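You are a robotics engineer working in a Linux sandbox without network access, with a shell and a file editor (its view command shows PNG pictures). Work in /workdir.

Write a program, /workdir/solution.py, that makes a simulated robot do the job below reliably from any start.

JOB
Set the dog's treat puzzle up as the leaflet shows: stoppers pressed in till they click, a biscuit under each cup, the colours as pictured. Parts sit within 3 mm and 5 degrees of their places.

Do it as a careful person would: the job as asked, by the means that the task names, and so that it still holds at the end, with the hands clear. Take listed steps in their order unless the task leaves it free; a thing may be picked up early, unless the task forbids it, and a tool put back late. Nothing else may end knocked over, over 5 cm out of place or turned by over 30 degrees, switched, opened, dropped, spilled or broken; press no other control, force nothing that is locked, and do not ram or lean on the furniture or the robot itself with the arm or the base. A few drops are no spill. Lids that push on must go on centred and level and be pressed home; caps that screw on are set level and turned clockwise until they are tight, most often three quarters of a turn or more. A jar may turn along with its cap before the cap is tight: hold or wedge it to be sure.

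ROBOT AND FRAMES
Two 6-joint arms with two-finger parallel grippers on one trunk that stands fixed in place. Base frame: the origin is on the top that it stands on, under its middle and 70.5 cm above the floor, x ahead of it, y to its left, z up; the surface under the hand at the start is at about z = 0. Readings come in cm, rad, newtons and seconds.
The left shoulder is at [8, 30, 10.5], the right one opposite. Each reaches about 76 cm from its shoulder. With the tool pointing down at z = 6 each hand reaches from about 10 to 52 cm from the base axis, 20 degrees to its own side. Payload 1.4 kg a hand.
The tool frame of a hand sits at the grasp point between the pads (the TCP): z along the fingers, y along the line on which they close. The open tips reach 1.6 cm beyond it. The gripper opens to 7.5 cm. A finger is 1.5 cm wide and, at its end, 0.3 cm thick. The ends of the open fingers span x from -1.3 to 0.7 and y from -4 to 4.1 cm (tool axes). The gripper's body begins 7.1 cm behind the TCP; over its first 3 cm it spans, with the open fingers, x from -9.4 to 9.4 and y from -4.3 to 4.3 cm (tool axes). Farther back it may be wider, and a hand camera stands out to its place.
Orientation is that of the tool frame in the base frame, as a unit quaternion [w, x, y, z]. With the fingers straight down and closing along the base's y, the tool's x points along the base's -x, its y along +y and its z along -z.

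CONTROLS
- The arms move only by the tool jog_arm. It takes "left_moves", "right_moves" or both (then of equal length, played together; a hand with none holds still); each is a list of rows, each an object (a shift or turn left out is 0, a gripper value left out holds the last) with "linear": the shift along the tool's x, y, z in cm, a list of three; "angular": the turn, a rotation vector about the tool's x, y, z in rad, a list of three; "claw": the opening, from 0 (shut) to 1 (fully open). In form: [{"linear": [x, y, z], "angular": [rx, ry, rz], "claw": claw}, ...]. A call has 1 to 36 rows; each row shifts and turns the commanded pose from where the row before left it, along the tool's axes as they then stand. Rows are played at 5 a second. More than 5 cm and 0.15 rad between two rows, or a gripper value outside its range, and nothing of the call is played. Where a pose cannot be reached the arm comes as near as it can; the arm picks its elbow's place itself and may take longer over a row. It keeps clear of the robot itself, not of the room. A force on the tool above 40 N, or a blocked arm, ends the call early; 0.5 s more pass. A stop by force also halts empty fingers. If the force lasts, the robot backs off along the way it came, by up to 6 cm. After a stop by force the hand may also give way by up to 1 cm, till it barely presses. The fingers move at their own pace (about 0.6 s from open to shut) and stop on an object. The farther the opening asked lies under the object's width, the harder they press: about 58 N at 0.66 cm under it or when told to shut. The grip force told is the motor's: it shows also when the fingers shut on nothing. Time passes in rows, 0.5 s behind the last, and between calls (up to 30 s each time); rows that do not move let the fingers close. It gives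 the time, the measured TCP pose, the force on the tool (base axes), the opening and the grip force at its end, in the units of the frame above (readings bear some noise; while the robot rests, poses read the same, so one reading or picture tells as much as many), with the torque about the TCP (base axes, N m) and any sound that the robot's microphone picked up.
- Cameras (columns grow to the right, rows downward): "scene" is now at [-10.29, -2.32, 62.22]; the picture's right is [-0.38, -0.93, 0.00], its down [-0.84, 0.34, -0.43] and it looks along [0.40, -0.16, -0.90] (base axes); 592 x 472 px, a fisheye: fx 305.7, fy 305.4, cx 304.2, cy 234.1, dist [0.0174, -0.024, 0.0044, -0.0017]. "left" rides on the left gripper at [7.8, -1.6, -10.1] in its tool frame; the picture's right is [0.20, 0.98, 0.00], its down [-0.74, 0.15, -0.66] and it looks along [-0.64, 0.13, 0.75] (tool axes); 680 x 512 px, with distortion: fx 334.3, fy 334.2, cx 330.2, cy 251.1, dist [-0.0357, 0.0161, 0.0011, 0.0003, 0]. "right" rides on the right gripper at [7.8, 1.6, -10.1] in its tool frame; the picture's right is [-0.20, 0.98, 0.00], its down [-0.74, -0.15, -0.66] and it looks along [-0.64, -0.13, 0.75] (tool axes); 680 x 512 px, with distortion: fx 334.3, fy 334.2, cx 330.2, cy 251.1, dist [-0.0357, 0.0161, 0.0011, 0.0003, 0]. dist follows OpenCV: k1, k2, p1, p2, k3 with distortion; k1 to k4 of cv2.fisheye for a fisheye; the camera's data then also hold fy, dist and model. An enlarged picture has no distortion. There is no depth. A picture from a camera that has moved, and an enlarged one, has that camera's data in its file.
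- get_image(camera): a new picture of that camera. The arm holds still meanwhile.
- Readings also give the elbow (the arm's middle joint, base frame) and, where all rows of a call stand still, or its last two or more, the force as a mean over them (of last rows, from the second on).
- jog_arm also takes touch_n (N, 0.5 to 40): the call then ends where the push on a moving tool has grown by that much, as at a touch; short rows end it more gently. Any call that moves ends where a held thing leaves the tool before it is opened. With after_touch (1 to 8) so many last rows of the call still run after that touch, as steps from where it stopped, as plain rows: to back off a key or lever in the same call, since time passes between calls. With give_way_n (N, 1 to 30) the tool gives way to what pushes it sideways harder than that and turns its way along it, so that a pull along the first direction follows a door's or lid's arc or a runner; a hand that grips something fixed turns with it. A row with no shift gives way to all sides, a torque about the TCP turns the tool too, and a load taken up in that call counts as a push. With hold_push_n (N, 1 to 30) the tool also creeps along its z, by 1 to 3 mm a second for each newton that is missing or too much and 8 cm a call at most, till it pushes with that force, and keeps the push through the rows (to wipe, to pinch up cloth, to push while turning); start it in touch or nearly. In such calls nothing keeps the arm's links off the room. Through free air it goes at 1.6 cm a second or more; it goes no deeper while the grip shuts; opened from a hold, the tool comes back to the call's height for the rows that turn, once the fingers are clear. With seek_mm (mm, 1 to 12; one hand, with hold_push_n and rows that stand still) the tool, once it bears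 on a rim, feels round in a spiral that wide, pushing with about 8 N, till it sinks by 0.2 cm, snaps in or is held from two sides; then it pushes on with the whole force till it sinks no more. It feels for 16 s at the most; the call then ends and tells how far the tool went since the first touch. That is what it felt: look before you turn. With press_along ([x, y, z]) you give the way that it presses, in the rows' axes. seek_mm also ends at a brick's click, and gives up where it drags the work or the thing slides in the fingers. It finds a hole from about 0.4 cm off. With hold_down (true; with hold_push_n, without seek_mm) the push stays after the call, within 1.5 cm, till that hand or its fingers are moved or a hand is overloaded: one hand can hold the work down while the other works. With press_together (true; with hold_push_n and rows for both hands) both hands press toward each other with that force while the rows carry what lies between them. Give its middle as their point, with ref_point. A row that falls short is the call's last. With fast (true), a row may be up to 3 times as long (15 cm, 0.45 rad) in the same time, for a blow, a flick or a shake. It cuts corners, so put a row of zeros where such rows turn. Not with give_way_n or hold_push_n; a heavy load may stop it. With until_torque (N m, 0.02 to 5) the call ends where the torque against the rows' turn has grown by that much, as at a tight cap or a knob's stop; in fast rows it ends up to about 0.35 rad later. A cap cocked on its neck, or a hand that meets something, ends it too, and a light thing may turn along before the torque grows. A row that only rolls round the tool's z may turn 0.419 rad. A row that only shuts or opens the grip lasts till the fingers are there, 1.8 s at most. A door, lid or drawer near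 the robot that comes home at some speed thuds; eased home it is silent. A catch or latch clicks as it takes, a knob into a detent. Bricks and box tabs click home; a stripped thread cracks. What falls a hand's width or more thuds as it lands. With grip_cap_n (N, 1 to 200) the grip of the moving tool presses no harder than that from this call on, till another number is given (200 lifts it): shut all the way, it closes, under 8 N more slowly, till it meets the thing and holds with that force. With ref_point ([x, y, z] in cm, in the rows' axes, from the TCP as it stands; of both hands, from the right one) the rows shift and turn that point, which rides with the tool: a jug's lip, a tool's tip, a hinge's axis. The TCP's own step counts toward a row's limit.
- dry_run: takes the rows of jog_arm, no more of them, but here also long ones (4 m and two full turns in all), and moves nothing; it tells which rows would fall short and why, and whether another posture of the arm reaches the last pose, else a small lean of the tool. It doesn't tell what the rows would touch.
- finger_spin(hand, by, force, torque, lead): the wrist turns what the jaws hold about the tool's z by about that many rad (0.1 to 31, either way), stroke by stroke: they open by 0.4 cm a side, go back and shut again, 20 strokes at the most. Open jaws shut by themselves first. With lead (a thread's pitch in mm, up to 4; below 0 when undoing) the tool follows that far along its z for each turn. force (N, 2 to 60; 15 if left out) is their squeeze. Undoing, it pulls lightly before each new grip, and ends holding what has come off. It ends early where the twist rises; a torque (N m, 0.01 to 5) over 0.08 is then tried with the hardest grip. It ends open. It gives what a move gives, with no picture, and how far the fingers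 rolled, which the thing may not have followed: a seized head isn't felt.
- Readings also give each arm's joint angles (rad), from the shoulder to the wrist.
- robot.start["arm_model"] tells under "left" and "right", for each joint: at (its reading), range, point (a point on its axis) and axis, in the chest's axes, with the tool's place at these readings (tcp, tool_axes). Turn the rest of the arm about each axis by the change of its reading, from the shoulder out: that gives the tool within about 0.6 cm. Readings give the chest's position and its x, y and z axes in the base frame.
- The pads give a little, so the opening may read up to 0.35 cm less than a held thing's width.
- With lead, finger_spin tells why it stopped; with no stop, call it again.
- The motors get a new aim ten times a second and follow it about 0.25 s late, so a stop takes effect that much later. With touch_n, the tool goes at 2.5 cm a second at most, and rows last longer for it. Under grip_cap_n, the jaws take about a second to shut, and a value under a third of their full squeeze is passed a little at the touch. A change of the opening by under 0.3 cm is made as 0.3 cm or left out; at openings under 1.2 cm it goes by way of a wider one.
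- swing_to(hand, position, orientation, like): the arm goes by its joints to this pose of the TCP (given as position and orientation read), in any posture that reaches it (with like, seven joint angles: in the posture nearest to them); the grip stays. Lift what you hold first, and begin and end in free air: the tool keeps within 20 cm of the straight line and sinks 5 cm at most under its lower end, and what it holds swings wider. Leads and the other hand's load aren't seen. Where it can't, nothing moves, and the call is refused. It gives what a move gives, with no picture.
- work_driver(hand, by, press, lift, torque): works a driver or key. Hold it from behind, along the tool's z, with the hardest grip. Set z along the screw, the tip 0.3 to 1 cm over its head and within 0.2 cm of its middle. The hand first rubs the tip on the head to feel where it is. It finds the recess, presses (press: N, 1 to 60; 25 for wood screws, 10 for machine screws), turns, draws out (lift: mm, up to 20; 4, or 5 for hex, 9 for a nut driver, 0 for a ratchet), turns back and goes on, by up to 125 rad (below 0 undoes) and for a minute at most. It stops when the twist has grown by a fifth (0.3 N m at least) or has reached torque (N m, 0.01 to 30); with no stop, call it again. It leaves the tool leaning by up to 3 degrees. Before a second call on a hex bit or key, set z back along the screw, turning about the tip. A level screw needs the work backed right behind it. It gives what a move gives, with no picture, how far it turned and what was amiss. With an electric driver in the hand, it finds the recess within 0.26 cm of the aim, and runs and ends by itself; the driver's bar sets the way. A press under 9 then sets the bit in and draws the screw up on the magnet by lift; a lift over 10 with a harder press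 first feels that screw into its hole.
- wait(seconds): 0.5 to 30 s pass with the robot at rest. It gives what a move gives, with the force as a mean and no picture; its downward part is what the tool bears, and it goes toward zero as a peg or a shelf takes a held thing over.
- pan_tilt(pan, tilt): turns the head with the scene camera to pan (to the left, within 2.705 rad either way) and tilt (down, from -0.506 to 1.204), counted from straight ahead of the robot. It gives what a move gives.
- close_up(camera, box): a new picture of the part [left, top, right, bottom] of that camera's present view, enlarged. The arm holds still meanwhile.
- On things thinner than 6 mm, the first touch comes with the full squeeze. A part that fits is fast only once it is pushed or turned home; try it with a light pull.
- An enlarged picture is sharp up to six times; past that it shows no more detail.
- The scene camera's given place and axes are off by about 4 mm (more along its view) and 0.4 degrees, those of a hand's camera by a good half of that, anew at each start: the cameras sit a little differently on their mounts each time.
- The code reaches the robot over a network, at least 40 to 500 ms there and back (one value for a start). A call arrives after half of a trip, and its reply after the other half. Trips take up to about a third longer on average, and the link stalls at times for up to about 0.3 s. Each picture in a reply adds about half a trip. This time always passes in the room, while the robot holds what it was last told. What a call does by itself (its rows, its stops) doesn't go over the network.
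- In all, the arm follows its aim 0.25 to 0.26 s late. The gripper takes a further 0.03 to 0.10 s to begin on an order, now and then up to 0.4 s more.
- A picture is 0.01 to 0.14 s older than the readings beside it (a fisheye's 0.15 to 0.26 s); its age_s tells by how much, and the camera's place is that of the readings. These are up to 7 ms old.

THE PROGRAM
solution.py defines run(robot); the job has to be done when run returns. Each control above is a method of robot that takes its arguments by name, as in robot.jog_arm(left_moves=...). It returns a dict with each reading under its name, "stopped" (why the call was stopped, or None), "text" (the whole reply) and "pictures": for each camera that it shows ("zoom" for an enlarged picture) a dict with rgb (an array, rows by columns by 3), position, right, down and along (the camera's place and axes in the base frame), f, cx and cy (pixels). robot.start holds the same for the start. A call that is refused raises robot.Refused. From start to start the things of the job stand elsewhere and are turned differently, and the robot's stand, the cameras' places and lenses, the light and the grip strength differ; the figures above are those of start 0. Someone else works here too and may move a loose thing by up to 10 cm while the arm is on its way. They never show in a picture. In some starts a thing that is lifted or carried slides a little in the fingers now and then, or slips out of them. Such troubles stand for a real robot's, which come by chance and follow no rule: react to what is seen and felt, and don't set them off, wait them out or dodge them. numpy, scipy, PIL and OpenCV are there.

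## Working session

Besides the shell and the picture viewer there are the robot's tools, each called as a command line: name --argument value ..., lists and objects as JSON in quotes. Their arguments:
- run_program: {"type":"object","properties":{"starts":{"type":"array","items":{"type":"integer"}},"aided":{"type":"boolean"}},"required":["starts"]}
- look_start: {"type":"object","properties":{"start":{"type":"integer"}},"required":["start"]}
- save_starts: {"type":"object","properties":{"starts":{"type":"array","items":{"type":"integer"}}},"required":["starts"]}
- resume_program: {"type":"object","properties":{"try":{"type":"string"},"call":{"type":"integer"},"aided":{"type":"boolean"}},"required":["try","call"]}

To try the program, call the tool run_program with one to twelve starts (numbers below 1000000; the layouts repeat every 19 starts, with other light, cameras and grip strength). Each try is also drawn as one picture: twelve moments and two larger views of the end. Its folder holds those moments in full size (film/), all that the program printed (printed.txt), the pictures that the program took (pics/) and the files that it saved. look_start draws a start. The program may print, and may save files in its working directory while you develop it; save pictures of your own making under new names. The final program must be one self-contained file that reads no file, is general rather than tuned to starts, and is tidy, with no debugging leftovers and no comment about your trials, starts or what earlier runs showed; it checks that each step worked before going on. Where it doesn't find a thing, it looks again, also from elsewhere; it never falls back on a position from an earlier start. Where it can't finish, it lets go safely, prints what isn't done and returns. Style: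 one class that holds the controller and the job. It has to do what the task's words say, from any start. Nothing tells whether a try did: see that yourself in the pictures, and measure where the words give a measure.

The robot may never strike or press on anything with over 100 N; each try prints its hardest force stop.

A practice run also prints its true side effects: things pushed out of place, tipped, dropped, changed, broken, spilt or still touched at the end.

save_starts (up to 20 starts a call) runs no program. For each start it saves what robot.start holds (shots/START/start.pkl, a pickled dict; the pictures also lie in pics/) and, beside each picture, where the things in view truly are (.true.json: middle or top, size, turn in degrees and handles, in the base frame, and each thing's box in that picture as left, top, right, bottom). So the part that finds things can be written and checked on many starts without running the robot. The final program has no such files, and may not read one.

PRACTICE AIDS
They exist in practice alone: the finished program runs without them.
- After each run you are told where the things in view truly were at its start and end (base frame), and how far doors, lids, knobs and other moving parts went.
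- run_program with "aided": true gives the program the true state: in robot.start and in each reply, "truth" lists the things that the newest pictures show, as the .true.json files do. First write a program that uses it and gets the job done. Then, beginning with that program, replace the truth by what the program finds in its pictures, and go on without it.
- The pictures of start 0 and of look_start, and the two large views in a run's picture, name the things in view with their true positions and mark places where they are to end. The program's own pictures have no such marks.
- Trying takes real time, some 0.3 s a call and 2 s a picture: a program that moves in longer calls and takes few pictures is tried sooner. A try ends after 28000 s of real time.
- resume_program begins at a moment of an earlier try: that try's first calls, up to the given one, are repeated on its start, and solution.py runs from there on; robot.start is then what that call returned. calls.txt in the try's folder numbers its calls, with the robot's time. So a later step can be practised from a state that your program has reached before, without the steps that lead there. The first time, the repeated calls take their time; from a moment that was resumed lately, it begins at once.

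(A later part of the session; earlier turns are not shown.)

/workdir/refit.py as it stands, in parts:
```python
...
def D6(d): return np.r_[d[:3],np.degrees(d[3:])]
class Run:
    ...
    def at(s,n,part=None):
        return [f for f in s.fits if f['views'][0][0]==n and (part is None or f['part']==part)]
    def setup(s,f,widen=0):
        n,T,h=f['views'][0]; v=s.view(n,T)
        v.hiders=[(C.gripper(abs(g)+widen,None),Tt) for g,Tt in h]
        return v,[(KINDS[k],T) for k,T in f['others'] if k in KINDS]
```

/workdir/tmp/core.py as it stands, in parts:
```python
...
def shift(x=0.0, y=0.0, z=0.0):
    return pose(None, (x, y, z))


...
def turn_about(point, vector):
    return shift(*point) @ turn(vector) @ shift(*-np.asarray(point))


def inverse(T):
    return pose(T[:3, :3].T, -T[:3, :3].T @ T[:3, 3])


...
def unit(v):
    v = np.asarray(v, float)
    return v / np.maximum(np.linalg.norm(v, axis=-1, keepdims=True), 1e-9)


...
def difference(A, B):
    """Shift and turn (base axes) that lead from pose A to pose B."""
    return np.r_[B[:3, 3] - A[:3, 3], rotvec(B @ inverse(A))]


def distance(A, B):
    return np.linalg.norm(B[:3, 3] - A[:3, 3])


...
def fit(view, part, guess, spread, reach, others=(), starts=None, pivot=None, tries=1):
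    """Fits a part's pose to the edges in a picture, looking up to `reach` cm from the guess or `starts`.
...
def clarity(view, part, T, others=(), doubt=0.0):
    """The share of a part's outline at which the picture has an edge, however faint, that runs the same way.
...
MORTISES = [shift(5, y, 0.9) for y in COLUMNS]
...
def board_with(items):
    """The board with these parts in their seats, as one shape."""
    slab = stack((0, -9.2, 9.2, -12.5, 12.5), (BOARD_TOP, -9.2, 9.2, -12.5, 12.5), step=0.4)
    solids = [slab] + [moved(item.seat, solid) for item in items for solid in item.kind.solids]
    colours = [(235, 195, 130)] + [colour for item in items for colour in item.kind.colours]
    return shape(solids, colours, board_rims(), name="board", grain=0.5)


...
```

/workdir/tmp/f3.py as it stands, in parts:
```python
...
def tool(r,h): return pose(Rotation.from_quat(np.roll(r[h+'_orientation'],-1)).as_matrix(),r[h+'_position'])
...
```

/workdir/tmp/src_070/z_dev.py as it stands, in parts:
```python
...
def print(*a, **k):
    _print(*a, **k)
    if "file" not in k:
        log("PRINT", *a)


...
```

View /workdir/tmp/a.png

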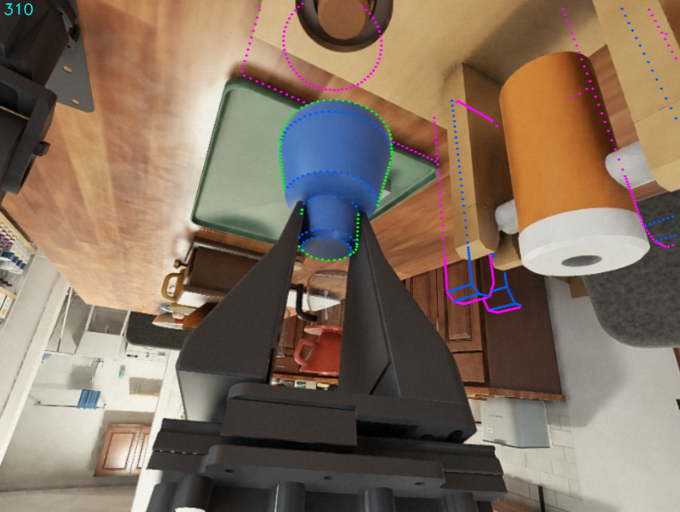

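```bash
cd /workdir && grep calibrated runs/076_start1515/log.txt | sed 's/  */ /g'; cat > tmp/b1.py <<'E'
import sys,time; sys.path.insert(0,'/workdir')
from refit import *
from types import SimpleNamespace as NS
rng=np.random.default_rng(0)
def model(f):
    n=(f['nsolids']-1)//4
    return C.board_with([NS(kind=C.UPRIGHT,seat=s) for s in C.MORTISES[:n]])
def wide(v,m,T,others,tool,mode):
    if mode==0: return C.fit(v,m,T,(1.5,1.5,1.5,2,2,2),2.5,others,tries=8)
    if mode==1: return C.fit(v,m,T,(1,1,1,3,3,3),2.5,others,pivot=C.inverse(T)@tool,tries=8)
    starts=[C.shift(*(np.array(s)-1)*1.2)@T for s in np.ndindex(3,3,3)]
    return C.fit(v,m,T,(1,1,1,2,2,2),1.0,others,starts=starts)
R=Run('076_start1515')
f=R.at(310,'board')[0]; v,others=R.setup(f); m=model(f); tool=f['views'][0][2][0][1]
for mode in 0,1,2:
    t=time.time(); r=wide(v,m,f['guess'],others,tool,mode); print(mode,'%.2f %.2f'%(C.clarity(v,m,r.T,others),r.score),D6(C.difference(f['guess'],r.T)),'%.1fs'%(time.time()-t))
res={0:[],1:[],2:[]}
for name in '076_start1515','076_start1414','074_start1010':
    R=Run(name)
    fs=[f for f in R.fits if f['part']=='board' and f['reach']==1.2 and f['spread'][0]==0.5 and f['share']>0.8]
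    for f in fs:
        v,others=R.setup(f); m=model(f); tool=f['views'][0][2][0][1]
        G=C.turn_about(tool[:3,3],rng.normal(0,1.2,3)*C.DEG)@C.shift(*C.unit(rng.normal(size=3))*1.8)@f['T']
        for mode in res:
            r=wide(v,m,G,others,tool,mode); c=C.clarity(v,m,r.T,others); res[mode].append((c,C.distance(r.T,f['T'])))
for mode,o in res.items():
    o=np.array(o); ok=o[:,1]<0.4; print(mode,len(o),'right',ok.sum(),'min clear %.2f'%o[ok,0].min(),'wrong ones',o[~ok].round(2).tolist())
E
python3 tmp/b1.py
```

```text
[22] calibrated left [ 0.42 0.56 -1. -2.78 0.32 0.97] [-1.49 0.18 -0.2 ] [ 0.04 -0.15 -0.2 ]
[31] calibrated right [-0.57 0.07 -0.67 0.29 -0.89 -1.3 ] [-0.31 0.24 -0.29] [ 0.21 -0.13 -0.59]
0 0.82 0.45 [-0.86  1.66 -1.37  2.95  1.04 -0.2 ] 1.0s
1 0.82 0.45 [-0.86  1.66 -1.37  2.95  1.04 -0.21] 0.9s
2 0.82 0.45 [-0.86  1.66 -1.37  2.95  1.04 -0.2 ] 3.5s
0 37 right 33 min clear 0.83 wrong ones [[0.41, 2.61], [0.78, 0.42], [0.47, 1.29], [0.65, 0.62]]
1 37 right 34 min clear 0.83 wrong ones [[0.67, 1.52], [0.74, 0.86], [0.65, 0.62]]
2 37 right 37 min clear 0.83 wrong ones []
```

```bash
cd /workdir && ls && cmp solution.py tmp/final_075.py && wc -l solution.py src/*.py && grep -n "def measure_seat" -A60 src/d_job.py
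```

```text
build.sh
dev.py
ed.py
kin.py
layouts.py
lg.sh
pics
refit.py
resume.py
runs
scene.py
shapefit.py
shots
show.py
sm.sh
solution.py
src
start0
tmp
util.py
view.py
vis.py
  1790 solution.py
   573 src/a_geom.py
   203 src/b_parts.py
   211 src/c_arm.py
   803 src/d_job.py
   263 src/z_dev.py
  3843 total
372:    def measure_seat(self, view, kind, seat, hiders, reach=0.6):
373-        """Where a seat is now, from the board and the parts that it holds."""
374-        uprights = [item for item in self.placed if item.kind is UPRIGHT]
375-        others, model = self.things(self.board, *uprights) + hiders, board_with(uprights)
376-        board = fit(view, model, self.board.T, (0.5, 0.5, 0.3, 0.3, 0.3, 1.5), reach, others, tries=5)
377-        if clarity(view, model, board.T, others) < SEEN:
378-            raise RuntimeError("the board is not where it was")
379-        if kind is not STOPPER:
380-            self.board.T = board.T
381-            return board.T @ seat
382-        bottle = min((item for item in self.placed if item.kind is BOTTLE), key=lambda item: distance(item.seat, seat))
383-        others, spread = self.things(bottle) + hiders, (0.2, 0.3, 0.2, 0.7, 4, 1)
384-        result = fit(view, BOTTLE, board.T @ bottle.seat, spread, 0.6, others, pivot=np.eye(4), tries=3)
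385-        if clarity(view, BOTTLE, result.T, others) > SEEN:
386-            bottle.hangs = inverse(board.T) @ result.T
387-        return board.T @ bottle.hangs @ inverse(bottle.seat) @ seat
388-
389-    def misplaced(self, view, item):
390-        """Whether a picture clearly shows that a part is not in its seat."""
391-        kind = item.kind
392-        goal = self.measure_seat(view, kind, item.seat, [] if kind is UPRIGHT else [(kind, self.pose_of(item))])
393-        others, spin = self.things(item), kind.period == 180
394-        snug = fit(view, kind, goal, (0.1, 0.1, 0.1, 1.5, 1.5, 0.1 + spin), 0.3, others, tries=3)
395-        free = fit(view, kind, goal, (0.6, 0.6, 0.6, 6, 6, 0.1 + 6 * spin), 0.9, others, tries=5)
396-        off = distance(goal @ shift(*kind.middle), free.T @ shift(*kind.middle)) > 0.35 or angle(goal, free.T) > 5
397-        absent = clarity(view, kind, snug.T, [other for other in others if other[0] is not BOARD]) < 0.45
398-        return snug.sight > 0.3 and (absent or off and free.score > snug.score + 0.15)
399-
400-    def inspect(self):
401-        """Checks from the head that the parts are still in their seats, and takes back the steps of the others."""
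402-        self.find_board()
403-        view = self.overview(carry(self.board.T, (0, 0, 6)), 36)
404-        for item in self.placed[::-1]:
405-            if self.misplaced(view, item):
406-                print(f"Setback: a {item.kind.name} is no longer in its place")
407-                self.forget(item)
408-
409-    # ------------------------------------------------------------ planning
410-
411-    def whim(self):
412-        """A random cost, so that a step that has gone wrong is not tried in the same way each time."""
413-        return self.chance.uniform(0, 2 * self.setbacks)
414-
415-    def strain(self, arm, tool, lift, margin):
416-        """How badly a pose suits an arm; infinite unless it reaches the pose and can lift the tool from it."""
417-        if abs(wrap(heading(tool) + 180 - bearing(arm, tool[:3, 3]))) > 115:
418-            return np.inf
419-        q, raised = solve(arm, tool, margin=margin), shift(z=lift) @ tool
420-        if not (reaches(arm, tool, q) and reaches(arm, raised, solve(arm, raised, q, margin))):
421-            return np.inf
422-        return ((q[4] - np.pi / 2) / 0.6) ** 2 + q[5] ** 2 + max(0, -tool[1, 3] * arm.side - 16)
423-
424-    def best_turn(self, arm, kind, T, grasp, opening, lift, obstacles, strict=True):
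425-        """The cost and the turn, of those that leave a part at T as it is, that suit the arm best."""
426-        hand, options = gripper(grasp.width + opening, arm.side), []
427-        for yaw in range(0, 360, kind.period):
428-            twist = turn(Z * yaw * DEG)
429-            tool = T @ twist @ grasp.T
430-            cost = self.strain(arm, tool, lift, 0.1 if strict else 0.04)
431-            if kind is STOPPER and T[2, 3] > 10:
432-                cost += 6 * (tool[:3, 1] @ self.board.T[:3, 1]) ** 2
```

```bash
cd /workdir && sed -n 1,372p src/d_job.py
```

```text
# ---------------------------------------------------------------- the job

SEEN, FOUND = 0.62, 0.66  # the clarity asked of a thing where it is expected, and elsewhere
FELT, HELD, NO_CAP = 2.5, 1.2, 200  # N of grip
PATIENCE = 9  # setbacks in one step
ASIDES = [(0, 0), (0, 0), *product((0.18, -0.18), (0.12, -0.12)), (0, 0)]  # where a part is tried in its seat


class TreatPuzzle:
    """Moves the arms, keeps track of the parts and builds the puzzle.

    A step that goes wrong raises RuntimeError; `build` then clears the hands, looks again and repeats it.
    """

    def __init__(self, robot):
        self.robot = robot
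        self.arms = [make_arm(robot.start, name) for name in ("left", "right")]
        self.head_mount = np.eye(4)
        self.board = self.leaflet = None
        self.trays, self.loose, self.placed, self.doubts, self.steps = [], [], [], [], []
        self.drop = None
        self.sure = self.clicked = False
        self.setbacks, self.chance = 0, np.random.default_rng(0)
        self.note(robot.start)

    # ------------------------------------------------------------ what stands where

    def things(self, *without):
        """Everything known that stands, as (shape, pose)."""
        items = [self.board, self.leaflet, *self.loose, *self.placed]
        items = [item for item in items if item and all(item is not other for other in without)]
        return [(item.kind, self.pose_of(item)) for item in items] + self.trays

    def pose_of(self, item):
        return self.board.T @ item.seat if hasattr(item, "seat") else item.T

    def forget(self, item):
        self.loose = [other for other in self.loose if other is not item]
        self.placed = [other for other in self.placed if other is not item]

    def missing(self):
        """How many parts of each name are not known to be anywhere."""
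        known = self.loose + self.placed + [arm.held for arm in self.arms if arm.held]
        return Counter(kind.name for kind in KIT) - Counter(item.kind.name for item in known)

    def room(self, arm, tool, hand):
        """The free distance round a hand and what it holds, even if that slides, and their lowest height."""
        bodies = [(hand, tool)]
        for depth in {0, max(0, slack(arm.held) - 1)} if arm.held else ():
            bodies.append((arm.held.kind, shift(z=-depth) @ tool @ arm.held.grip))
        obstacles = self.things() + ROBOT + ([] if arm.held else BOUNDS)
        return clearance(bodies, obstacles), min(lowest(body, T) for body, T in bodies)

    # ------------------------------------------------------------ moving

    def note(self, reply):
        """Takes over the readings and checks that the hands still have what they held."""
        self.clicked |= "snap" in reply.get("heard", "")
        for arm in self.arms:
            joints = np.array(reply[arm.name + "_joint angles"])[arm.moving]
            arm.q = joints_at(arm, read_tool(reply, arm.name), joints)
            arm.gap, arm.squeeze = reply[arm.name + "_finger_gap"], reply[arm.name + "_gripper_force"]
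        for arm in self.arms:
            if arm.held and not self.clicked and (arm.gap < arm.held.width - 0.8 or arm.squeeze < HELD):
                name, arm.held, self.drop = arm.held.kind.name, None, (arm, tool_at(arm)[:3, 3])
                raise RuntimeError(f"the {name} has slipped out of the fingers")

    def jog(self, arm, rows, **options):
        """Plays rows and returns the last reply; it ends early where the robot stops."""
        arm.parked = False
        for first in range(0, len(rows), 36):
            reply = self.robot.jog_arm(**{arm.name + "_moves": rows[first:first + 36]}, **options)
            self.note(reply)
            if reply["stopped"] or "out of reach" in reply["text"]:
                break
        return reply

    def move(self, arm, target, tolerance=0.3, pace=1.5, **options):
        """Moves the tool straight to a pose and tells whether nothing stopped it."""
        for _ in range(3):
            path = glide(arm, arm.q, target, pace)
            if self.jog(arm, rows_along(arm, path), **options)["stopped"]:
                return False
            if distance(tool_at(arm), tool_at(arm, path[-1])) < tolerance:
                break
        return True

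    def route(self, arm, goal, hand):
        """The joint paths up, across and down to a goal. Parts are carried as low as is safe."""
        floor = 2.5 if arm.held and self.sure and not self.missing() else 17
        best = -np.inf, None
        for height, skirts in product(range(6, 36, 3), (False, True) if arm.held else (False,)):
            up, down = (glide(arm, q, shift(z=max(0, height - tool_at(arm, q)[2, 3])) @ tool_at(arm, q), margin=0.11)
                        for q in (arm.q, goal))
            across = skirt(arm, up[-1], down[-1]) if skirts else sweep(up[-1], down[-1])
            rooms = np.array([self.room(arm, tool_at(arm, q), hand) for q in across[::2] + across[-1:]])
            spare = min(rooms[:, 0].min() - 1.8, rooms[:, 1].min() - floor)
            if spare > best[0] + 0.1 and np.abs(across[-1] - down[-1]).max() < 0.05:
                best = spare, (up, across, down[::-1])
            if best[0] >= -0.1:
                break
        return best[1]

    def travel(self, arm, target, gap=None, descend=True):
        """Lifts the hand, takes it across and brings it down to a pose."""
        goal = solve(arm, target)
        for _ in range(3):
            up, across, down = self.route(arm, goal, gripper(max(arm.gap, gap or 0), arm.side))
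            path = up + across + (down if descend else [])
            rows, options = rows_along(arm, path), {}
            if gap is not None:
                rows[len(rows) // 2]["claw"], options["grip_cap_n"] = min(gap / 7.5, 1.0), NO_CAP
            reply = self.jog(arm, rows, **options)
            if not reply["stopped"] and distance(tool_at(arm), tool_at(arm, path[-1])) < 3:
                return
            if "out of reach" not in reply["text"]:
                break
        raise RuntimeError(f"the {arm.name} arm was stopped on its way")

    def set_gap(self, arm, gap, **options):
        self.jog(arm, [{"claw": min(gap / 7.5, 1.0)}, {}, {}], **options)

    def rise(self, arm):
        """Lifts a hand straight up from among the things."""
        tool = tool_at(arm)
        if tool[2, 3] < 21:
            self.move(arm, shift(z=22 - tool[2, 3]) @ tool, tolerance=2)

    def use(self, arm):
        """Parks the other arms out of this one's way; with None, all arms out of the head's view."""
        for other in self.arms:
            if other is not arm and not other.parked:
                yaw = 105 * other.side
                self.travel(other, tool_pose(carry(level(other.points[0] * [1, 1, 0], yaw), (42, 0, 27)), yaw, 34))
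                other.parked = True

    # ------------------------------------------------------------ seeing

    def look(self, arm):
        view = make_view(self.robot.get_image(camera=arm.name)["pictures"][arm.name])
        arm.q = joints_at(arm, view.T @ inverse(arm.read_mount), arm.q - arm.offsets)
        view.T = tool_at(arm) @ arm.mount
        view.hiders = [(gripper(arm.gap + (0.7 if arm.held else 0), None), tool_at(arm))]
        return view

    def overview(self, point, width):
        """An enlarged picture from the head of the stretch of table round a point."""
        self.use(None)
        camera = make_view(self.robot.start["pictures"]["scene"])
        sight = np.asarray(point) - camera.T[:3, 3]
        down = np.arctan2(-sight[2], np.hypot(sight[0], sight[1]))
        self.note(self.robot.pan_tilt(pan=float(np.arctan2(sight[1], sight[0])), tilt=float(min(down, 1.2))))
        half = camera.f[0] * np.arctan(width / 2 / np.linalg.norm(sight))
        box = np.r_[np.maximum(camera.centre - half, 0), np.minimum(camera.centre + half, camera.size)]
        view = make_view(self.robot.close_up(camera="scene", box=box.astype(int).tolist())["pictures"]["zoom"])
        view.T = view.T @ self.head_mount
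        return view

    def look_at(self, arm, point, askew=0):
        """Takes a picture of a place on the table with a hand's camera; after a setback from another side."""
        self.use(arm)
        base, point = arm.points[0] * [1, 1, 0], np.r_[point[:2], 0]
        yaw = bearing(arm, point) + (askew or self.chance.uniform(-1, 1) * min(45, 15 * self.whim()))
        away = carry(level(point, yaw), (-9, 0, 0)) - base
        foot = base + unit(away) * max(np.linalg.norm(away), 17)
        for height in 21, 24, 27:
            target = tool_pose(foot + Z * height, yaw, 10)
            if self.room(arm, tool_at(arm, solve(arm, target)), gripper(7.5, arm.side))[0] > 2.5:
                break
        self.travel(arm, target, 7.5)
        return self.look(arm)

    @staticmethod
    def shows(view, kind, T, others, doubt=0.3):
        """Whether a picture leaves little doubt that a thing of this kind is at a pose."""
        return clarity(view, kind, T, others, doubt) > FOUND and colour_match(view, kind, T, others) > 0.47

    def find_board(self):
        """Finds the board, which lies flat on the table and so also shows how the head's camera is off."""
        attitudes = [level((0, 0, 0), yaw) for yaw in range(-45, 46, 3)]
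        for point in (28, -8, 0), (28, 12, 0), (28, -28, 0):
            view = self.overview(point, 50)
            for guess in search(view, BOARD, attitudes, table_places((10, 50), (-40, 30), 0, 0.65), 5):
                others = [(item.kind, guess @ item.seat) for item in self.placed]
                result = fit(view, BOARD, guess, (2, 2, 1, 0.4, 0.4, 5), 1.25, others, tries=3)
                if self.shows(view, BOARD, result.T, others, doubt=0.1):
                    self.board = SimpleNamespace(kind=BOARD, T=level((*result.T[:2, 3], 0), heading(result.T)))
                    self.head_mount = self.head_mount @ inverse(view.T) @ self.board.T @ inverse(result.T) @ view.T
                    return
        raise RuntimeError("the board is nowhere to be seen")

    def read_leaflet(self):
        """The cups in the order of the wells, as the leaflet's view from above has them."""
        attitudes = [level((0, 0, 0), yaw) for yaw in range(-30, 31, 3)]
        disc, slips = (table_places((-size, size), (-size, size), 0, 0.25) @ PAGE for size in (0.6, 2.0))
        pictured = slips[:, None, None] + PICTURED_WELLS[:, None] + disc
        for point in (50, 15, 10), (50, -10, 10), (45, 30, 10), (50, 5, 5):
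            view = self.overview(point, 62)
            guesses = search(view, LEAFLET, attitudes, table_places((25, 60), (-45, 45), 0, 1.0), 5)
            fits = [fit(view, LEAFLET, T, (2, 2, 0.3, 0.3, 0.3, 5), 2.0, tries=3) for T in guesses]
            for result in sorted(fits, key=lambda result: -result.score):
                if self.shows(view, LEAFLET, result.T, []):
                    self.leaflet = SimpleNamespace(kind=LEAFLET, T=result.T)
                    colours = np.median(sample(view.smooth, project(view, carry(result.T, pictured))), axis=2)
                    matches = [(resemblance(colours, [cup.printed for cup in order]).min(1).max(), order)
                               for order in permutations(CUPS)]
                    (match, order), (second, _) = sorted(matches, key=lambda match: -match[0])[:2]
                    if match > max(0.2, 1.5 * second):
                        return order
        raise RuntimeError("the leaflet cannot be read")

    def find_trays(self, views):
        """Finds the trays; the one in which the uprights stand has a rack on their side."""
        self.trays, others, found = [], self.things(), []
        attitudes = [level((0, 0, 0), yaw) for yaw in range(-30, 31, 4)]
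        for view in views:
            for guess in search(view, TRAY, attitudes, table_places((12, 45), (-60, 45), 0, 0.8), 3):
                T = fit(view, TRAY, guess, (1, 1, 0.2, 0.3, 0.3, 3), 1.0, others, tries=3).T
                found.append((clarity(view, TRAY, T, others, doubt=0.3), level((*T[:2, 3], 0), heading(T))))
        for clear, T in sorted(found, key=lambda entry: -entry[0]):
            if clear > FOUND and all(distance(T, other) > 20 for _, other in self.trays):
                uprights = [(inverse(T) @ item.T)[:2, 3] for item in self.loose if item.kind is UPRIGHT]
                sides = [np.sign(x) for x, y in uprights if abs(x) < 11 and abs(y) < 15]
                self.trays.append((RIM_WITH_RACK if sides else RIM, T @ turn(Z * np.pi * (sum(sides) < 0))))

    def has_room(self, kind, T):
        """Whether a part could be at a pose without taking another one's place."""
        middle, things = shift(*kind.middle), self.things()
        gaps = [distance(T @ middle, place @ middle) for other, place in things if other is kind]
        return min(gaps, default=99) > max(2.4, kind.radius / 2) and clearance([(kind, T)], things, 0) > -0.95

    def spot(self, view, kind, others, fallen, area, count=1):
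        """The poses at which a picture may show a loose part of a kind, of which there are so many."""
        places = table_places(*area, TRAY_FLOOR / 2, 1.3 * kind.grain)
        over_board = carry(inverse(self.board.T), places)[:, :2]
        places[(np.abs(over_board) < BOARD_SIZE).all(1), 2] = BOARD_TOP
        if fallen and kind is STOPPER:
            places = np.vstack([places, places[(np.abs(over_board - (5, 0)) < (2.5, 10)).all(1)] + Z * FRAME_HEIGHT])
        variants = 4 if fallen else 3 if kind.period == 180 else 1
        guesses = search(view, kind, attitudes_of(kind, fallen), places, (count + 5) * variants, variants)
        guesses += [self.board.T @ seat @ shift(z=height) for other, seat in self.undone()[:1]
                    for height in (0, kind.entry) if fallen and other is kind]
        poses = [fit_loose(view, kind, T, others, fallen, 0.75).T for T in guesses
                 if clearance([(kind, T)], [other for other in others if other[0] is not BOARD], 0) > -1]
        ranked = sorted(((clarity(view, kind, T, others, doubt=0.3), T) for T in poses), key=lambda entry: -entry[0])
        poses = [T for clear, T in ranked[:count + 2] if clear > 0.5]
        poses += [T @ turn_about(kind.middle, Y * np.pi) for T in poses if fallen]
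        poses += [T @ turn_about(kind.middle, Z * np.pi / 2) for T in poses if fallen and kind is UPRIGHT]
        poses = [fit_loose(view, kind, T, others, fallen, 0.5, rounds=3).T for T in poses]
        return [T for T in poses if self.shows(view, kind, T, others)]

    def collect(self, views, fallen, area=((6, 52), (-60, 50)), earlier=()):
        """Adds the missing parts that the pictures show, unless they or earlier ones speak more against them.

        Those that a closer look has belied count less. Returns the sightings that were not believed.
        """
        unsure, witnesses = [], [*earlier, *views]
        for name, count in self.missing().items():
            kind, others, found = KINDS[name], self.things(), []
            for view in views:
                for T in self.spot(view, kind, others, fallen, area, count):
                    doubts = sum(1 + (angle(T, item.T) < 12) for item in self.doubts if distance(T, item.T) < 1.5)
                    cost = 0.15 * doubts - agreement(witnesses, kind, T, others)
                    found.append(SimpleNamespace(kind=kind, T=T, fallen=fallen, views=list(witnesses), cost=cost))
            self.adopt([item for item in found if item.cost < 0])
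            unsure += [item for item in found if item.cost >= 0]
        return unsure

    def adopt(self, sightings):
        for item in cheapest(sightings):
            if self.missing()[item.kind.name] and self.has_room(item.kind, item.T):
                self.loose.append(item)

    def track(self, view, item, reach, rounds=0):
        """Measures a loose part again and tells whether it is still there."""
        kind, others = item.kind, self.things(item)
        result = fit_loose(view, kind, item.T, others, item.fallen, reach, rounds)
        poses = [result.T] if result.sight > 0.4 and clarity(view, kind, result.T, others) > SEEN else []
        if item.fallen:
            poses += self.spot(view, kind, others, True, round_about(carry(item.T, kind.middle), 3))
        if len(poses) > 1:
            item.views.append(view)
            poses.sort(key=lambda T: -agreement(item.views, kind, T, others))
        item.T = poses[0] if poses else item.T
        return bool(poses)

    def survey(self, fallen):
        """Checks the standing parts with the head, and looks for all others. Returns the head's pictures."""
        views = [self.overview(point, 48) for point in ((29, 23, 2), (29, -42, 4), (26, -9, 2))]
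        self.loose = [item for item in self.loose
                      if not item.fallen and any(self.track(view, item, 0.75) for view in views)]
        if self.drop and self.missing():
            self.collect(views + [self.look_at(*self.drop)], fallen, round_about(self.drop[1], 13))
        self.collect(views, fallen)
        if len(self.trays) < 2:
            self.find_trays(views)
        return views

    def hunt(self, fallen, views):
        """Looks with the hands' cameras, from one place after another, for the parts that are still missing."""
        (left, right), behind, unsure = self.arms, carry(self.board.T, (13, 0, 0))[:2], []
        looks = [(right, (28, -42), 0), (right, (22, -54), 0), (left, (28, 26), 0), (left, (22, 2), 0),
                 (left, (26, 40), 0), (right, (44, -36), 0), (right, (18, -16), 0), (right, (34, -12), 0),
                 (right, behind - (0, 4), 50), (left, behind + (0, 4), -25)]
        if self.drop:
            looks.sort(key=lambda look: np.linalg.norm(look[1] - self.drop[1][:2]))
        for look in looks:
            if self.missing():
                view = self.look_at(*look)
                unsure += self.collect([view], fallen, earlier=views)
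                views = [*views, view]
        self.adopt([item for item in unsure if fallen])

    def sight_board(self, arm, view, first):
        """Where a hand's picture has the board; at first the arm's errors may put it far from its place."""
        T = self.board.T
        if first:
            attitudes = [turn((np.array(step) - 1) * 4 * DEG) @ pose(T[:3, :3]) for step in np.ndindex(3, 3, 3)]
            places = T[:3, 3] + np.vstack([table_places((-4, 4), (-4, 4), z, 0.65) for z in (-1.5, 0, 1.5)])
            starts = search(view, BOARD, attitudes, places, 5)
            result = fit(view, BOARD, T, (2, 2, 2, 4, 4, 4), 1.2, starts=starts, tries=3)
        else:
            wrist = inverse(T) @ tool_at(arm) @ shift(z=-12)
            result = fit(view, BOARD, T, (1, 1, 1, 4, 4, 4), 1.2, pivot=wrist, tries=6)
        if clarity(view, BOARD, result.T) > FOUND:
            return result.T
        if first:
            raise RuntimeError("the board is not where it was")
        return self.sight_board(arm, view, True)

    def calibrate(self, arm):
        """Finds the camera's place from the fingers, and the arm's errors from three views of the board."""
        self.use(arm)
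        sightings = []
        for aside, roll, lean, height in (-4, 0, 16, 12), (10, 30, 35, 18), (6, 40, 5, 9):
            point = carry(self.board.T, (0, aside * arm.side, BOARD_TOP))
            target = tool_pose(point, bearing(arm, point) + roll * arm.side, lean) @ shift(z=-height)
            if sightings:
                self.jog(arm, rows_along(arm, sweep(arm.q, solve(arm, target))))
            else:
                self.travel(arm, target)
            view, tool = self.look(arm), tool_at(arm)
            if not sightings:
                bare = SimpleNamespace(**{**vars(view), "hiders": []})
                fingers = fit(bare, gripper(arm.gap, None), tool, (0.2, 0.2, 0.2, 0.1, 0.1, 0.1), 0.7, pivot=np.eye(4))
                arm.mount = inverse(fingers.T) @ view.T
                view.T = tool @ arm.mount
            joints = arm.q - arm.offsets
            sightings.append((joints, self.board.T @ inverse(self.sight_board(arm, view, not sightings)) @ tool))
            arm.offsets, arm.base = fit_errors(arm, sightings)
            arm.q = joints + arm.offsets

    def measure_held(self, arm, view):
        """Measures how a part sits in the fingers, and looks along it whether it has slid."""
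        item, kind, tool, others = arm.held, arm.held.kind, tool_at(arm), self.things()
        result = fit_held(view, kind, tool, [item.taken, item.grip], others)
        rolls = (0, -7, 7) if kind is BOTTLE else (0,)
        slid = best_of(fit_held(view, kind, tool, [item.grip @ level(-Z * depth, roll) for roll in rolls], others, True)
                       for depth in np.arange(0.5 - item.slide, slack(item) + 0.5, 0.6))
        if slid.score > result.score + 0.05 and clarity(view, kind, slid.T) > SEEN:
            grips = [inverse(tool) @ slid.T @ shift(x, 0, z) for x in (0, -0.4, 0.4) for z in (0, -0.3, 0.3)]
            result = fit_held(view, kind, tool, grips, others, True)
            item.slide -= (inverse(tool @ item.grip) @ result.T)[2, 3]
            item.taken = inverse(tool) @ result.T
        if clarity(view, kind, result.T, others) < SEEN:
            raise RuntimeError(f"the {kind.name} is not seen in the fingers")
        item.grip = inverse(tool) @ result.T
        return result.T

    def measure_seat(self, view, kind, seat, hiders, reach=0.6):
```

```bash
cd /workdir && sed -n 432,803p src/d_job.py
```

```text
                cost += 6 * (tool[:3, 1] @ self.board.T[:3, 1]) ** 2
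            options.append((cost, twist))
        best = np.inf, None
        for cost, twist in sorted(options, key=lambda option: option[0]):
            if cost < best[0]:
                room = clearance([(hand, T @ twist @ grasp.T)], obstacles + ROBOT, 2)
                if room > (0.25 if strict else -0.2):
                    best = min(best, (cost + 3 * (2 - room) ** 2, twist), key=lambda option: option[0])
        return best

    def free_spots(self, item):
        """The level places, with their costs, at which a part could be set down."""
        spots, others = table_places((14, 47), (-53, 41), 0, 3), self.things(item) + ROBOT + BOUNDS
        for _, T in self.trays:
            spots[(np.abs(carry(inverse(T), spots)[:, :2]) < (11, 15)).all(1), 2] = TRAY_FLOOR
        spots = spots[(np.abs(carry(inverse(self.board.T), spots)[:, :2]) > BOARD_SIZE).any(1)]
        rooms = [clearance([(PROBE, shift(*spot))], others, 6) for spot in spots]
        return [(distance(item.T, shift(*spot)) / 15 - room, spot) for room, spot in zip(rooms, spots) if room > 0.5]

    def task_for(self, item, seat, margin=0.1):
        """What a plan goes by: the things round a part, the margin to them, free spots, and grasps that can seat it."""
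        kind, goal, finishes = item.kind, self.board.T @ seat, []
        for arm, grasp in product(self.arms, kind.grasps):
            cost, _ = self.best_turn(arm, kind, goal, grasp, 0.8, kind.hover, self.things(item, self.board))
            finishes.append(SimpleNamespace(arm=arm, grasp=grasp, cost=cost + grasp.cost + self.whim()))
        return SimpleNamespace(kind=kind, others=self.things(item), margin=margin, finishes=cheapest(finishes),
                               spots=lru_cache(lambda: self.free_spots(item)))

    def plan_direct(self, task, T):
        """The arm and the grasp, if any, with which a standing part can both be taken and be put in its seat."""
        least, best = np.inf, None
        for finish in task.finishes if tilt(T) < 25 else ():
            if finish.cost < least:
                cost, twist = self.best_turn(finish.arm, task.kind, T, finish.grasp, OPENING, 1, task.others)
                if finish.cost + cost < least:
                    grasp = SimpleNamespace(T=twist @ finish.grasp.T, width=finish.grasp.width, opening=OPENING,
                                            direct=True)
                    least, best = finish.cost + cost, (finish.arm, grasp)
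        return best

    def can_take(self, arm, task, T, grasp):
        tool = T @ grasp.T
        shut, wide = (gripper(grasp.width + opening, arm.side) for opening in (0.4, grasp.opening))
        back = self.standoff(task.kind, T, tool)
        return (self.strain(arm, tool, 1, 0.08) < 12 and distance(tool_at(arm, solve(arm, back)), back) < 0.3
                and clearance([(shut, tool), (wide, tool)], [(task.kind, T)]) > 0.05
                and clearance([(wide, tool), (wide, back)], task.others + ROBOT) > task.margin
                and clearance([(gripper(grasp.width + grasp.opening, None), tool)], ROBOT) > 2.8 + task.margin
                and hidden_by_others(carry(T, task.kind.points), (back @ arm.mount)[:3, 3], task.others).mean() < 0.6)

    def landings(self, arm, task, grasp, release):
        """The places, handiest first, at which an arm can let go of a part in this way."""
        hand, places = gripper(grasp.width + 1, arm.side), []
        for (cost, spot), yaw in product(task.spots(), range(-100, 101, 25)):
            away = np.linalg.norm((spot - arm.points[0])[:2])
            place = level(spot, bearing(arm, spot) + yaw - heading(release.T @ grasp.T) - 180)
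            if 15 < away < 45:
                places.append(SimpleNamespace(T=place, cost=cost + abs(away - 28) / 4 + self.chance.uniform(0, 3)))
        for place in cheapest(places)[:250]:
            tool = place.T @ release.T @ grasp.T
            bodies = [(task.kind, place.T @ release.rest), (hand, tool), (hand, tool @ shift(z=-4))]
            if self.strain(arm, tool, 2, 0.08) < 12 and clearance(bodies, task.others + ROBOT + BOUNDS, 1) > 0.9:
                yield place.T

    def plan_landing(self, arm, task, grasp, detours):
        """The poses, if any, in which to let go of a part and in which it then rests, with so many detours to go.

        With more than one to go, it is enough that the part gets into the open.
        """
        for release in releases(task.kind, grasp, arm.side):
            for place in islice(self.landings(arm, task, grasp, release), 8 if detours else 15 * release.stands):
                if detours > 1 or self.plan_way(task, place @ release.rest, detours):
                    return place @ release.T, place @ release.rest
        return None

    def plan_way(self, task, T, detours):
        """The arm and the grasp, if any, by which a part gets to its seat if it is set down so often on the way."""
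        if not detours:
            return self.plan_direct(task, T)
        options = []
        for arm in self.arms:
            for grasp in holds_on(task.kind, T, arm.side):
                for release in releases(task.kind, grasp, arm.side)[:1]:
                    if detours > 1 or release.stands:
                        cost = grasp.cost + release.cost + abs(arm.points[0, 1] - T[1, 3]) / 30 + self.whim() / 2
                        options.append(SimpleNamespace(arm=arm, grasp=grasp, cost=cost))
        ways = ((way.arm, way.grasp) for way in cheapest(options) if self.can_take(way.arm, task, T, way.grasp))
        return next((way for way in islice(ways, 4) if self.plan_landing(way[0], task, way[1], detours - 1)), None)

    def plan(self, items, seat):
        """One of the parts, with the arm and the grasp for it; it may first have to be freed and stood up."""
        items = sorted(items, key=lambda item: (not item.fallen, distance(item.T, self.board.T @ seat)))
        for margin, item in product((0.1, -0.1, -0.3), items):
            task = self.task_for(item, seat, margin)
            for detours in range(4):
                way = self.plan_way(task, item.T, detours)
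                if way:
                    return item, *way
        raise RuntimeError(f"neither arm can take the {items[0].kind.name}")

    # ------------------------------------------------------------ handling

    @staticmethod
    def standoff(kind, T, tool):
        """The pose, drawn back along the fingers, at which their tips are well above the part."""
        top = carry(T, kind.points)[:, 2].max()
        return tool @ shift(z=-(top + 4.5 - tool[2, 3]) / max(-tool[2, 2], 0.75))

    def approach(self, kind, seat):
        """Brings a hand over a loose part, and follows the part if someone has moved it."""
        for _ in range(5):
            items = [item for item in self.loose if item.kind is kind]
            if not items:
                break
            item, arm, grasp = self.plan(items, seat)
            self.use(arm)
            self.travel(arm, self.standoff(kind, item.T, item.T @ grasp.T), grasp.width + grasp.opening)
            planned, view = item.T, self.look(arm)
            if not self.track(view, item, 1.2, rounds=3):
                self.forget(item)
                self.doubts.append(item)
                self.collect([view], item.fallen, round_about(carry(planned, kind.middle), 13))
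                if len(items) > sum(other.kind is kind for other in self.loose):
                    break
            elif distance(planned, item.T) < 2 and angle(planned, item.T) < 12:
                return arm, item, grasp
        raise RuntimeError(f"no {kind.name} is to be seen where one was expected")

    def close_on(self, arm, kind, width):
        """Shuts the fingers on a part.

        A grip that shuts all the way overshoots its cap. So the fingers take only one short, slow step onto a
        brittle part, each time from a start that lets them get a millimetre farther, till they feel it.
        """
        if kind.force:
            self.set_gap(arm, 0, grip_cap_n=kind.force)
            return
        reached = width + 0.1
        for _ in range(7):
            rows = [row for spare in (1.1, 0.3) for row in ({"claw": (reached + spare) / 7.5}, {})]
            self.jog(arm, rows + [{}], grip_cap_n=NO_CAP)
            self.set_gap(arm, arm.gap - 0.28, grip_cap_n=4)
            if arm.squeeze > FELT:
                return
            reached = arm.gap

    def take(self, arm, item, grasp):
        kind = item.kind
        self.move(arm, self.standoff(kind, item.T, item.T @ grasp.T), 0.5)
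        self.move(arm, item.T @ grasp.T @ shift(z=-1.8), 0.5, touch_n=12)
        view, others = self.look(arm), self.things(item)
        result = fit_resting(view, kind, item.T, others, 0.5)
        if result.sight > 0.4 and clarity(view, kind, result.T, others) > SEEN and distance(item.T, result.T) < 1:
            item.T = result.T
        elif not item.fallen:
            raise RuntimeError(f"the {kind.name} has moved")
        self.move(arm, item.T @ grasp.T, 0.15, touch_n=10)
        self.close_on(arm, kind, grasp.width)
        if abs(arm.gap - grasp.width) > 0.6 or arm.squeeze < HELD:
            self.doubts.append(item)
            raise RuntimeError(f"the fingers missed the {kind.name}")
        self.forget(item)
        grip = inverse(tool_at(arm)) @ item.T
        item.taken = item.grip = shift(y=-carry(grip, carry(grasp.T, PAD))[1]) @ grip
        item.width, item.slide, arm.held = grasp.width, 0.0, item
        self.move(arm, shift(z=3) @ tool_at(arm), 1.0, pace=1.0)
        self.measure_held(arm, self.look(arm))

    def let_go(self, arm, opening):
        width, arm.held, self.clicked = arm.held.width, None, False
        self.set_gap(arm, width + opening)

    def landing(self, arm):
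        """The poses in which the held part is to be let go and will rest; at worst where it was taken from."""
        item = arm.held
        task, grasp = self.task_for(item, self.undone()[0][1]), SimpleNamespace(T=inverse(item.grip), width=item.width)
        landings = (self.plan_landing(arm, task, grasp, detours) for detours in range(3))
        return next(filter(None, landings), (item.T, item.T))

    def set_down(self, arm):
        """Sets the held part down at a free spot, standing if the grip allows it."""
        item = arm.held
        goal, rest = self.landing(arm)
        self.travel(arm, shift(z=2 + slack(item)) @ goal @ inverse(item.grip))
        with suppress(RuntimeError):
            self.measure_held(arm, self.look(arm))
        self.bring(arm, goal, 1.2, touch_n=10)
        self.move(arm, shift(z=-0.35) @ goal @ inverse(item.grip), 0.25, pace=0.5, touch_n=6)
        self.let_go(arm, 1.0)
        self.set_gap(arm, item.width + OPENING)
        self.move(arm, tool_at(arm) @ shift(z=-4), 1.5)
        self.loose.append(SimpleNamespace(kind=item.kind, T=rest, fallen=True, views=[]))
        self.drop = arm, goal[:3, 3]

    def measure(self, arm, seat):
        """The poses of the held part and of its seat, from one picture."""
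        view = self.look(arm)
        held = self.measure_held(arm, view)
        return held, self.measure_seat(view, arm.held.kind, seat, [(arm.held.kind, held)])

    def bring(self, arm, goal, height, **options):
        """Moves the held part, in one go, to a height straight above a pose."""
        return self.move(arm, shift(z=height) @ goal @ inverse(arm.held.grip), np.inf, **options)

    @staticmethod
    def offset(arm, goal):
        """How far the held part is beside a pose and above it."""
        x, y, z = (tool_at(arm) @ arm.held.grip - goal)[:3, 3]
        return np.hypot(x, y), z

    def align(self, arm, seat):
        """Brings the held part just above its seat and returns the seat's pose.

        Coming down in small steps keeps the joints' friction on one side, so that corrections take effect.
        """
        entry = arm.held.kind.entry
        for _ in range(5):
            held, goal = self.measure(arm, seat)
            beside, above = self.offset(arm, goal)
            if beside < 0.4 and above < entry + 1.5 and angle(held, goal) < 2:
                break
            self.bring(arm, goal, entry + 1.0)
        for _ in range(8):
            beside, above = self.offset(arm, goal)
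            if beside < 0.08 and above < entry + 0.55:
                break
            self.bring(arm, goal, max(above - 0.5, min(above, entry + 0.35), entry + 0.15))
        return goal

    def press(self, arm, goal):
        """Pushes the held part ever harder till it is home or clicks, and takes the push off again.

        The uprights lean over under the least sideways force, so the push has to be truly vertical.
        """
        def is_home(margin):
            return self.clicked if kind is STOPPER else self.offset(arm, goal)[1] < margin

        kind, force, self.clicked = arm.held.kind, 0, False
        path = glide(arm, arm.q, goal @ inverse(arm.held.grip), 0.4)
        rest, step = path[-1], yielding(arm, path[-1], goal[:3, 3])
        reply = self.jog(arm, rows_along(arm, path), **({} if kind is STOPPER else {"touch_n": 6}))
        while force < kind.push and not is_home(0.15) and not reply["stopped"]:
            reply = self.jog(arm, rows_along(arm, [rest + step * (force + more) for more in range(5)]))
            force += 4
        home = is_home(0.5 if kind is BISCUIT else 0.27)
        if force:
            self.jog(arm, rows_along(arm, [rest + step * less for less in range(force, -1, -2)]))
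        return home or is_home(0.15)

    def lower(self, arm, seat):
        """Lowers the held part into its seat and tells whether it has gone home."""
        goal = self.align(arm, seat)
        if self.press(arm, goal):
            return True
        self.move(arm, shift(z=arm.held.kind.entry + 1.2 - self.offset(arm, goal)[1]) @ tool_at(arm), 0.5)
        return False

    def put(self, arm, seat):
        """Carries the held part to its seat, puts it in and checks that it stays there.

        A stopper comes in from the front, so that it cannot fall behind the uprights, out of the hands' reach.
        """
        item, kind, goal = arm.held, arm.held.kind, self.board.T @ seat
        grasp = SimpleNamespace(T=inverse(item.grip), width=item.width)
        _, twist = self.best_turn(arm, kind, goal, grasp, 0.8, kind.hover, self.things(self.board), False)
        if twist is None:
            raise RuntimeError(f"the {kind.name} has turned in the fingers")
        lead = shift(x=-7 * (kind is STOPPER), z=kind.hover)
        self.travel(arm, lead @ goal @ twist @ grasp.T, descend=False)
        view = self.look(arm)
        held = self.measure_held(arm, view)
        if in_sight(view, carry(self.board.T, BOARD.points), [(kind, held)]).mean() > 0.15:
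            goal = self.measure_seat(view, kind, seat, [(kind, held)], 1.2)
        self.travel(arm, shift(z=kind.hover) @ goal @ twist @ inverse(item.grip))
        if not any(self.lower(arm, seat @ twist @ shift(*aside)) for aside in ASIDES):
            raise RuntimeError(f"the {kind.name} does not go in")
        self.placed.append(SimpleNamespace(kind=kind, seat=seat, hangs=seat))
        self.drop = arm, goal[:3, 3]
        self.let_go(arm, 0.8)
        self.move(arm, self.standoff(kind, self.board.T @ seat, tool_at(arm)), 1.5)
        if self.misplaced(self.look(arm), self.placed[-1]):
            raise RuntimeError(f"the {kind.name} may not have stayed in its place")

    # ------------------------------------------------------------ the steps

    def prepare(self):
        """Reads the leaflet, finds everything and calibrates the arms."""
        for arm in self.arms:
            self.rise(arm)
        self.find_board()
        cups = self.read_leaflet()
        self.steps = [(UPRIGHT, seat) for seat in MORTISES] + [(BOTTLE, seat) for seat in CRADLES]
        self.steps += [(STOPPER, seat @ MOUTH) for seat in CRADLES] + [(BISCUIT, seat) for seat in HOLLOWS[::-1]]
        self.steps += list(zip(cups, WELLS))[::-1]
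        self.survey(False)
        for _ in range(3):
            before = self.board.T
            try:
                for arm in self.arms:
                    self.calibrate(arm)
            except RuntimeError as setback:
                print(f"Setback: {setback}")
                before = None
            self.find_board()
            if before is not None and distance(before, self.board.T) < 0.3 and angle(before, self.board.T) < 1:
                self.hunt(False, [])
                self.sure = True
                return
        raise RuntimeError("the arms could not be calibrated")

    def undone(self):
        return [(kind, seat) for kind, seat in self.steps if not any(item.seat is seat for item in self.placed)]

    def clear_hands(self):
        for arm in self.arms:
            if arm.held:
                self.set_down(arm)
            elif not arm.parked:
                self.set_gap(arm, arm.gap + 1)
                self.rise(arm)
        self.use(None)

    def recover(self):
        """Gets the hands clear and finds everything anew."""
        self.clear_hands()
        self.inspect()
        self.hunt(True, self.survey(True))
        self.sure = True

    def advance(self):
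        """Does the next step or, where its part cannot be taken straight to its seat, makes a detour with it."""
        kind, seat = self.undone()[0]
        arm, item, grasp = self.approach(kind, seat)
        self.take(arm, item, grasp)
        if grasp.direct:
            self.put(arm, seat)
            self.setbacks, self.doubts, self.drop = 0, [], None
        else:
            self.set_down(arm)

    def build(self):
        self.prepare()
        for _ in range(len(self.steps) + 5 * PATIENCE):
            try:
                if not self.sure:
                    self.recover()
                elif not self.undone():
                    self.inspect()
                if not self.undone():
                    return
                self.advance()
            except (RuntimeError, self.robot.Refused) as setback:
                print(f"Setback: {setback}")
                self.sure = False
                self.setbacks += 1
                if self.setbacks == PATIENCE:
                    break
        raise RuntimeError("too many setbacks")

    def run(self):
        try:
            self.build()
            print("The puzzle is set up.")
        except (RuntimeError, self.robot.Refused) as reason:
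            with suppress(RuntimeError, self.robot.Refused):
                self.clear_hands()
            names = [kind.name for kind, _ in self.undone()] if self.steps else ["all parts"]
            print(f"Given up: {reason}. Not in place: {', '.join(names) or 'nothing that is known'}.")


def run(robot):
    TreatPuzzle(robot).run()
```

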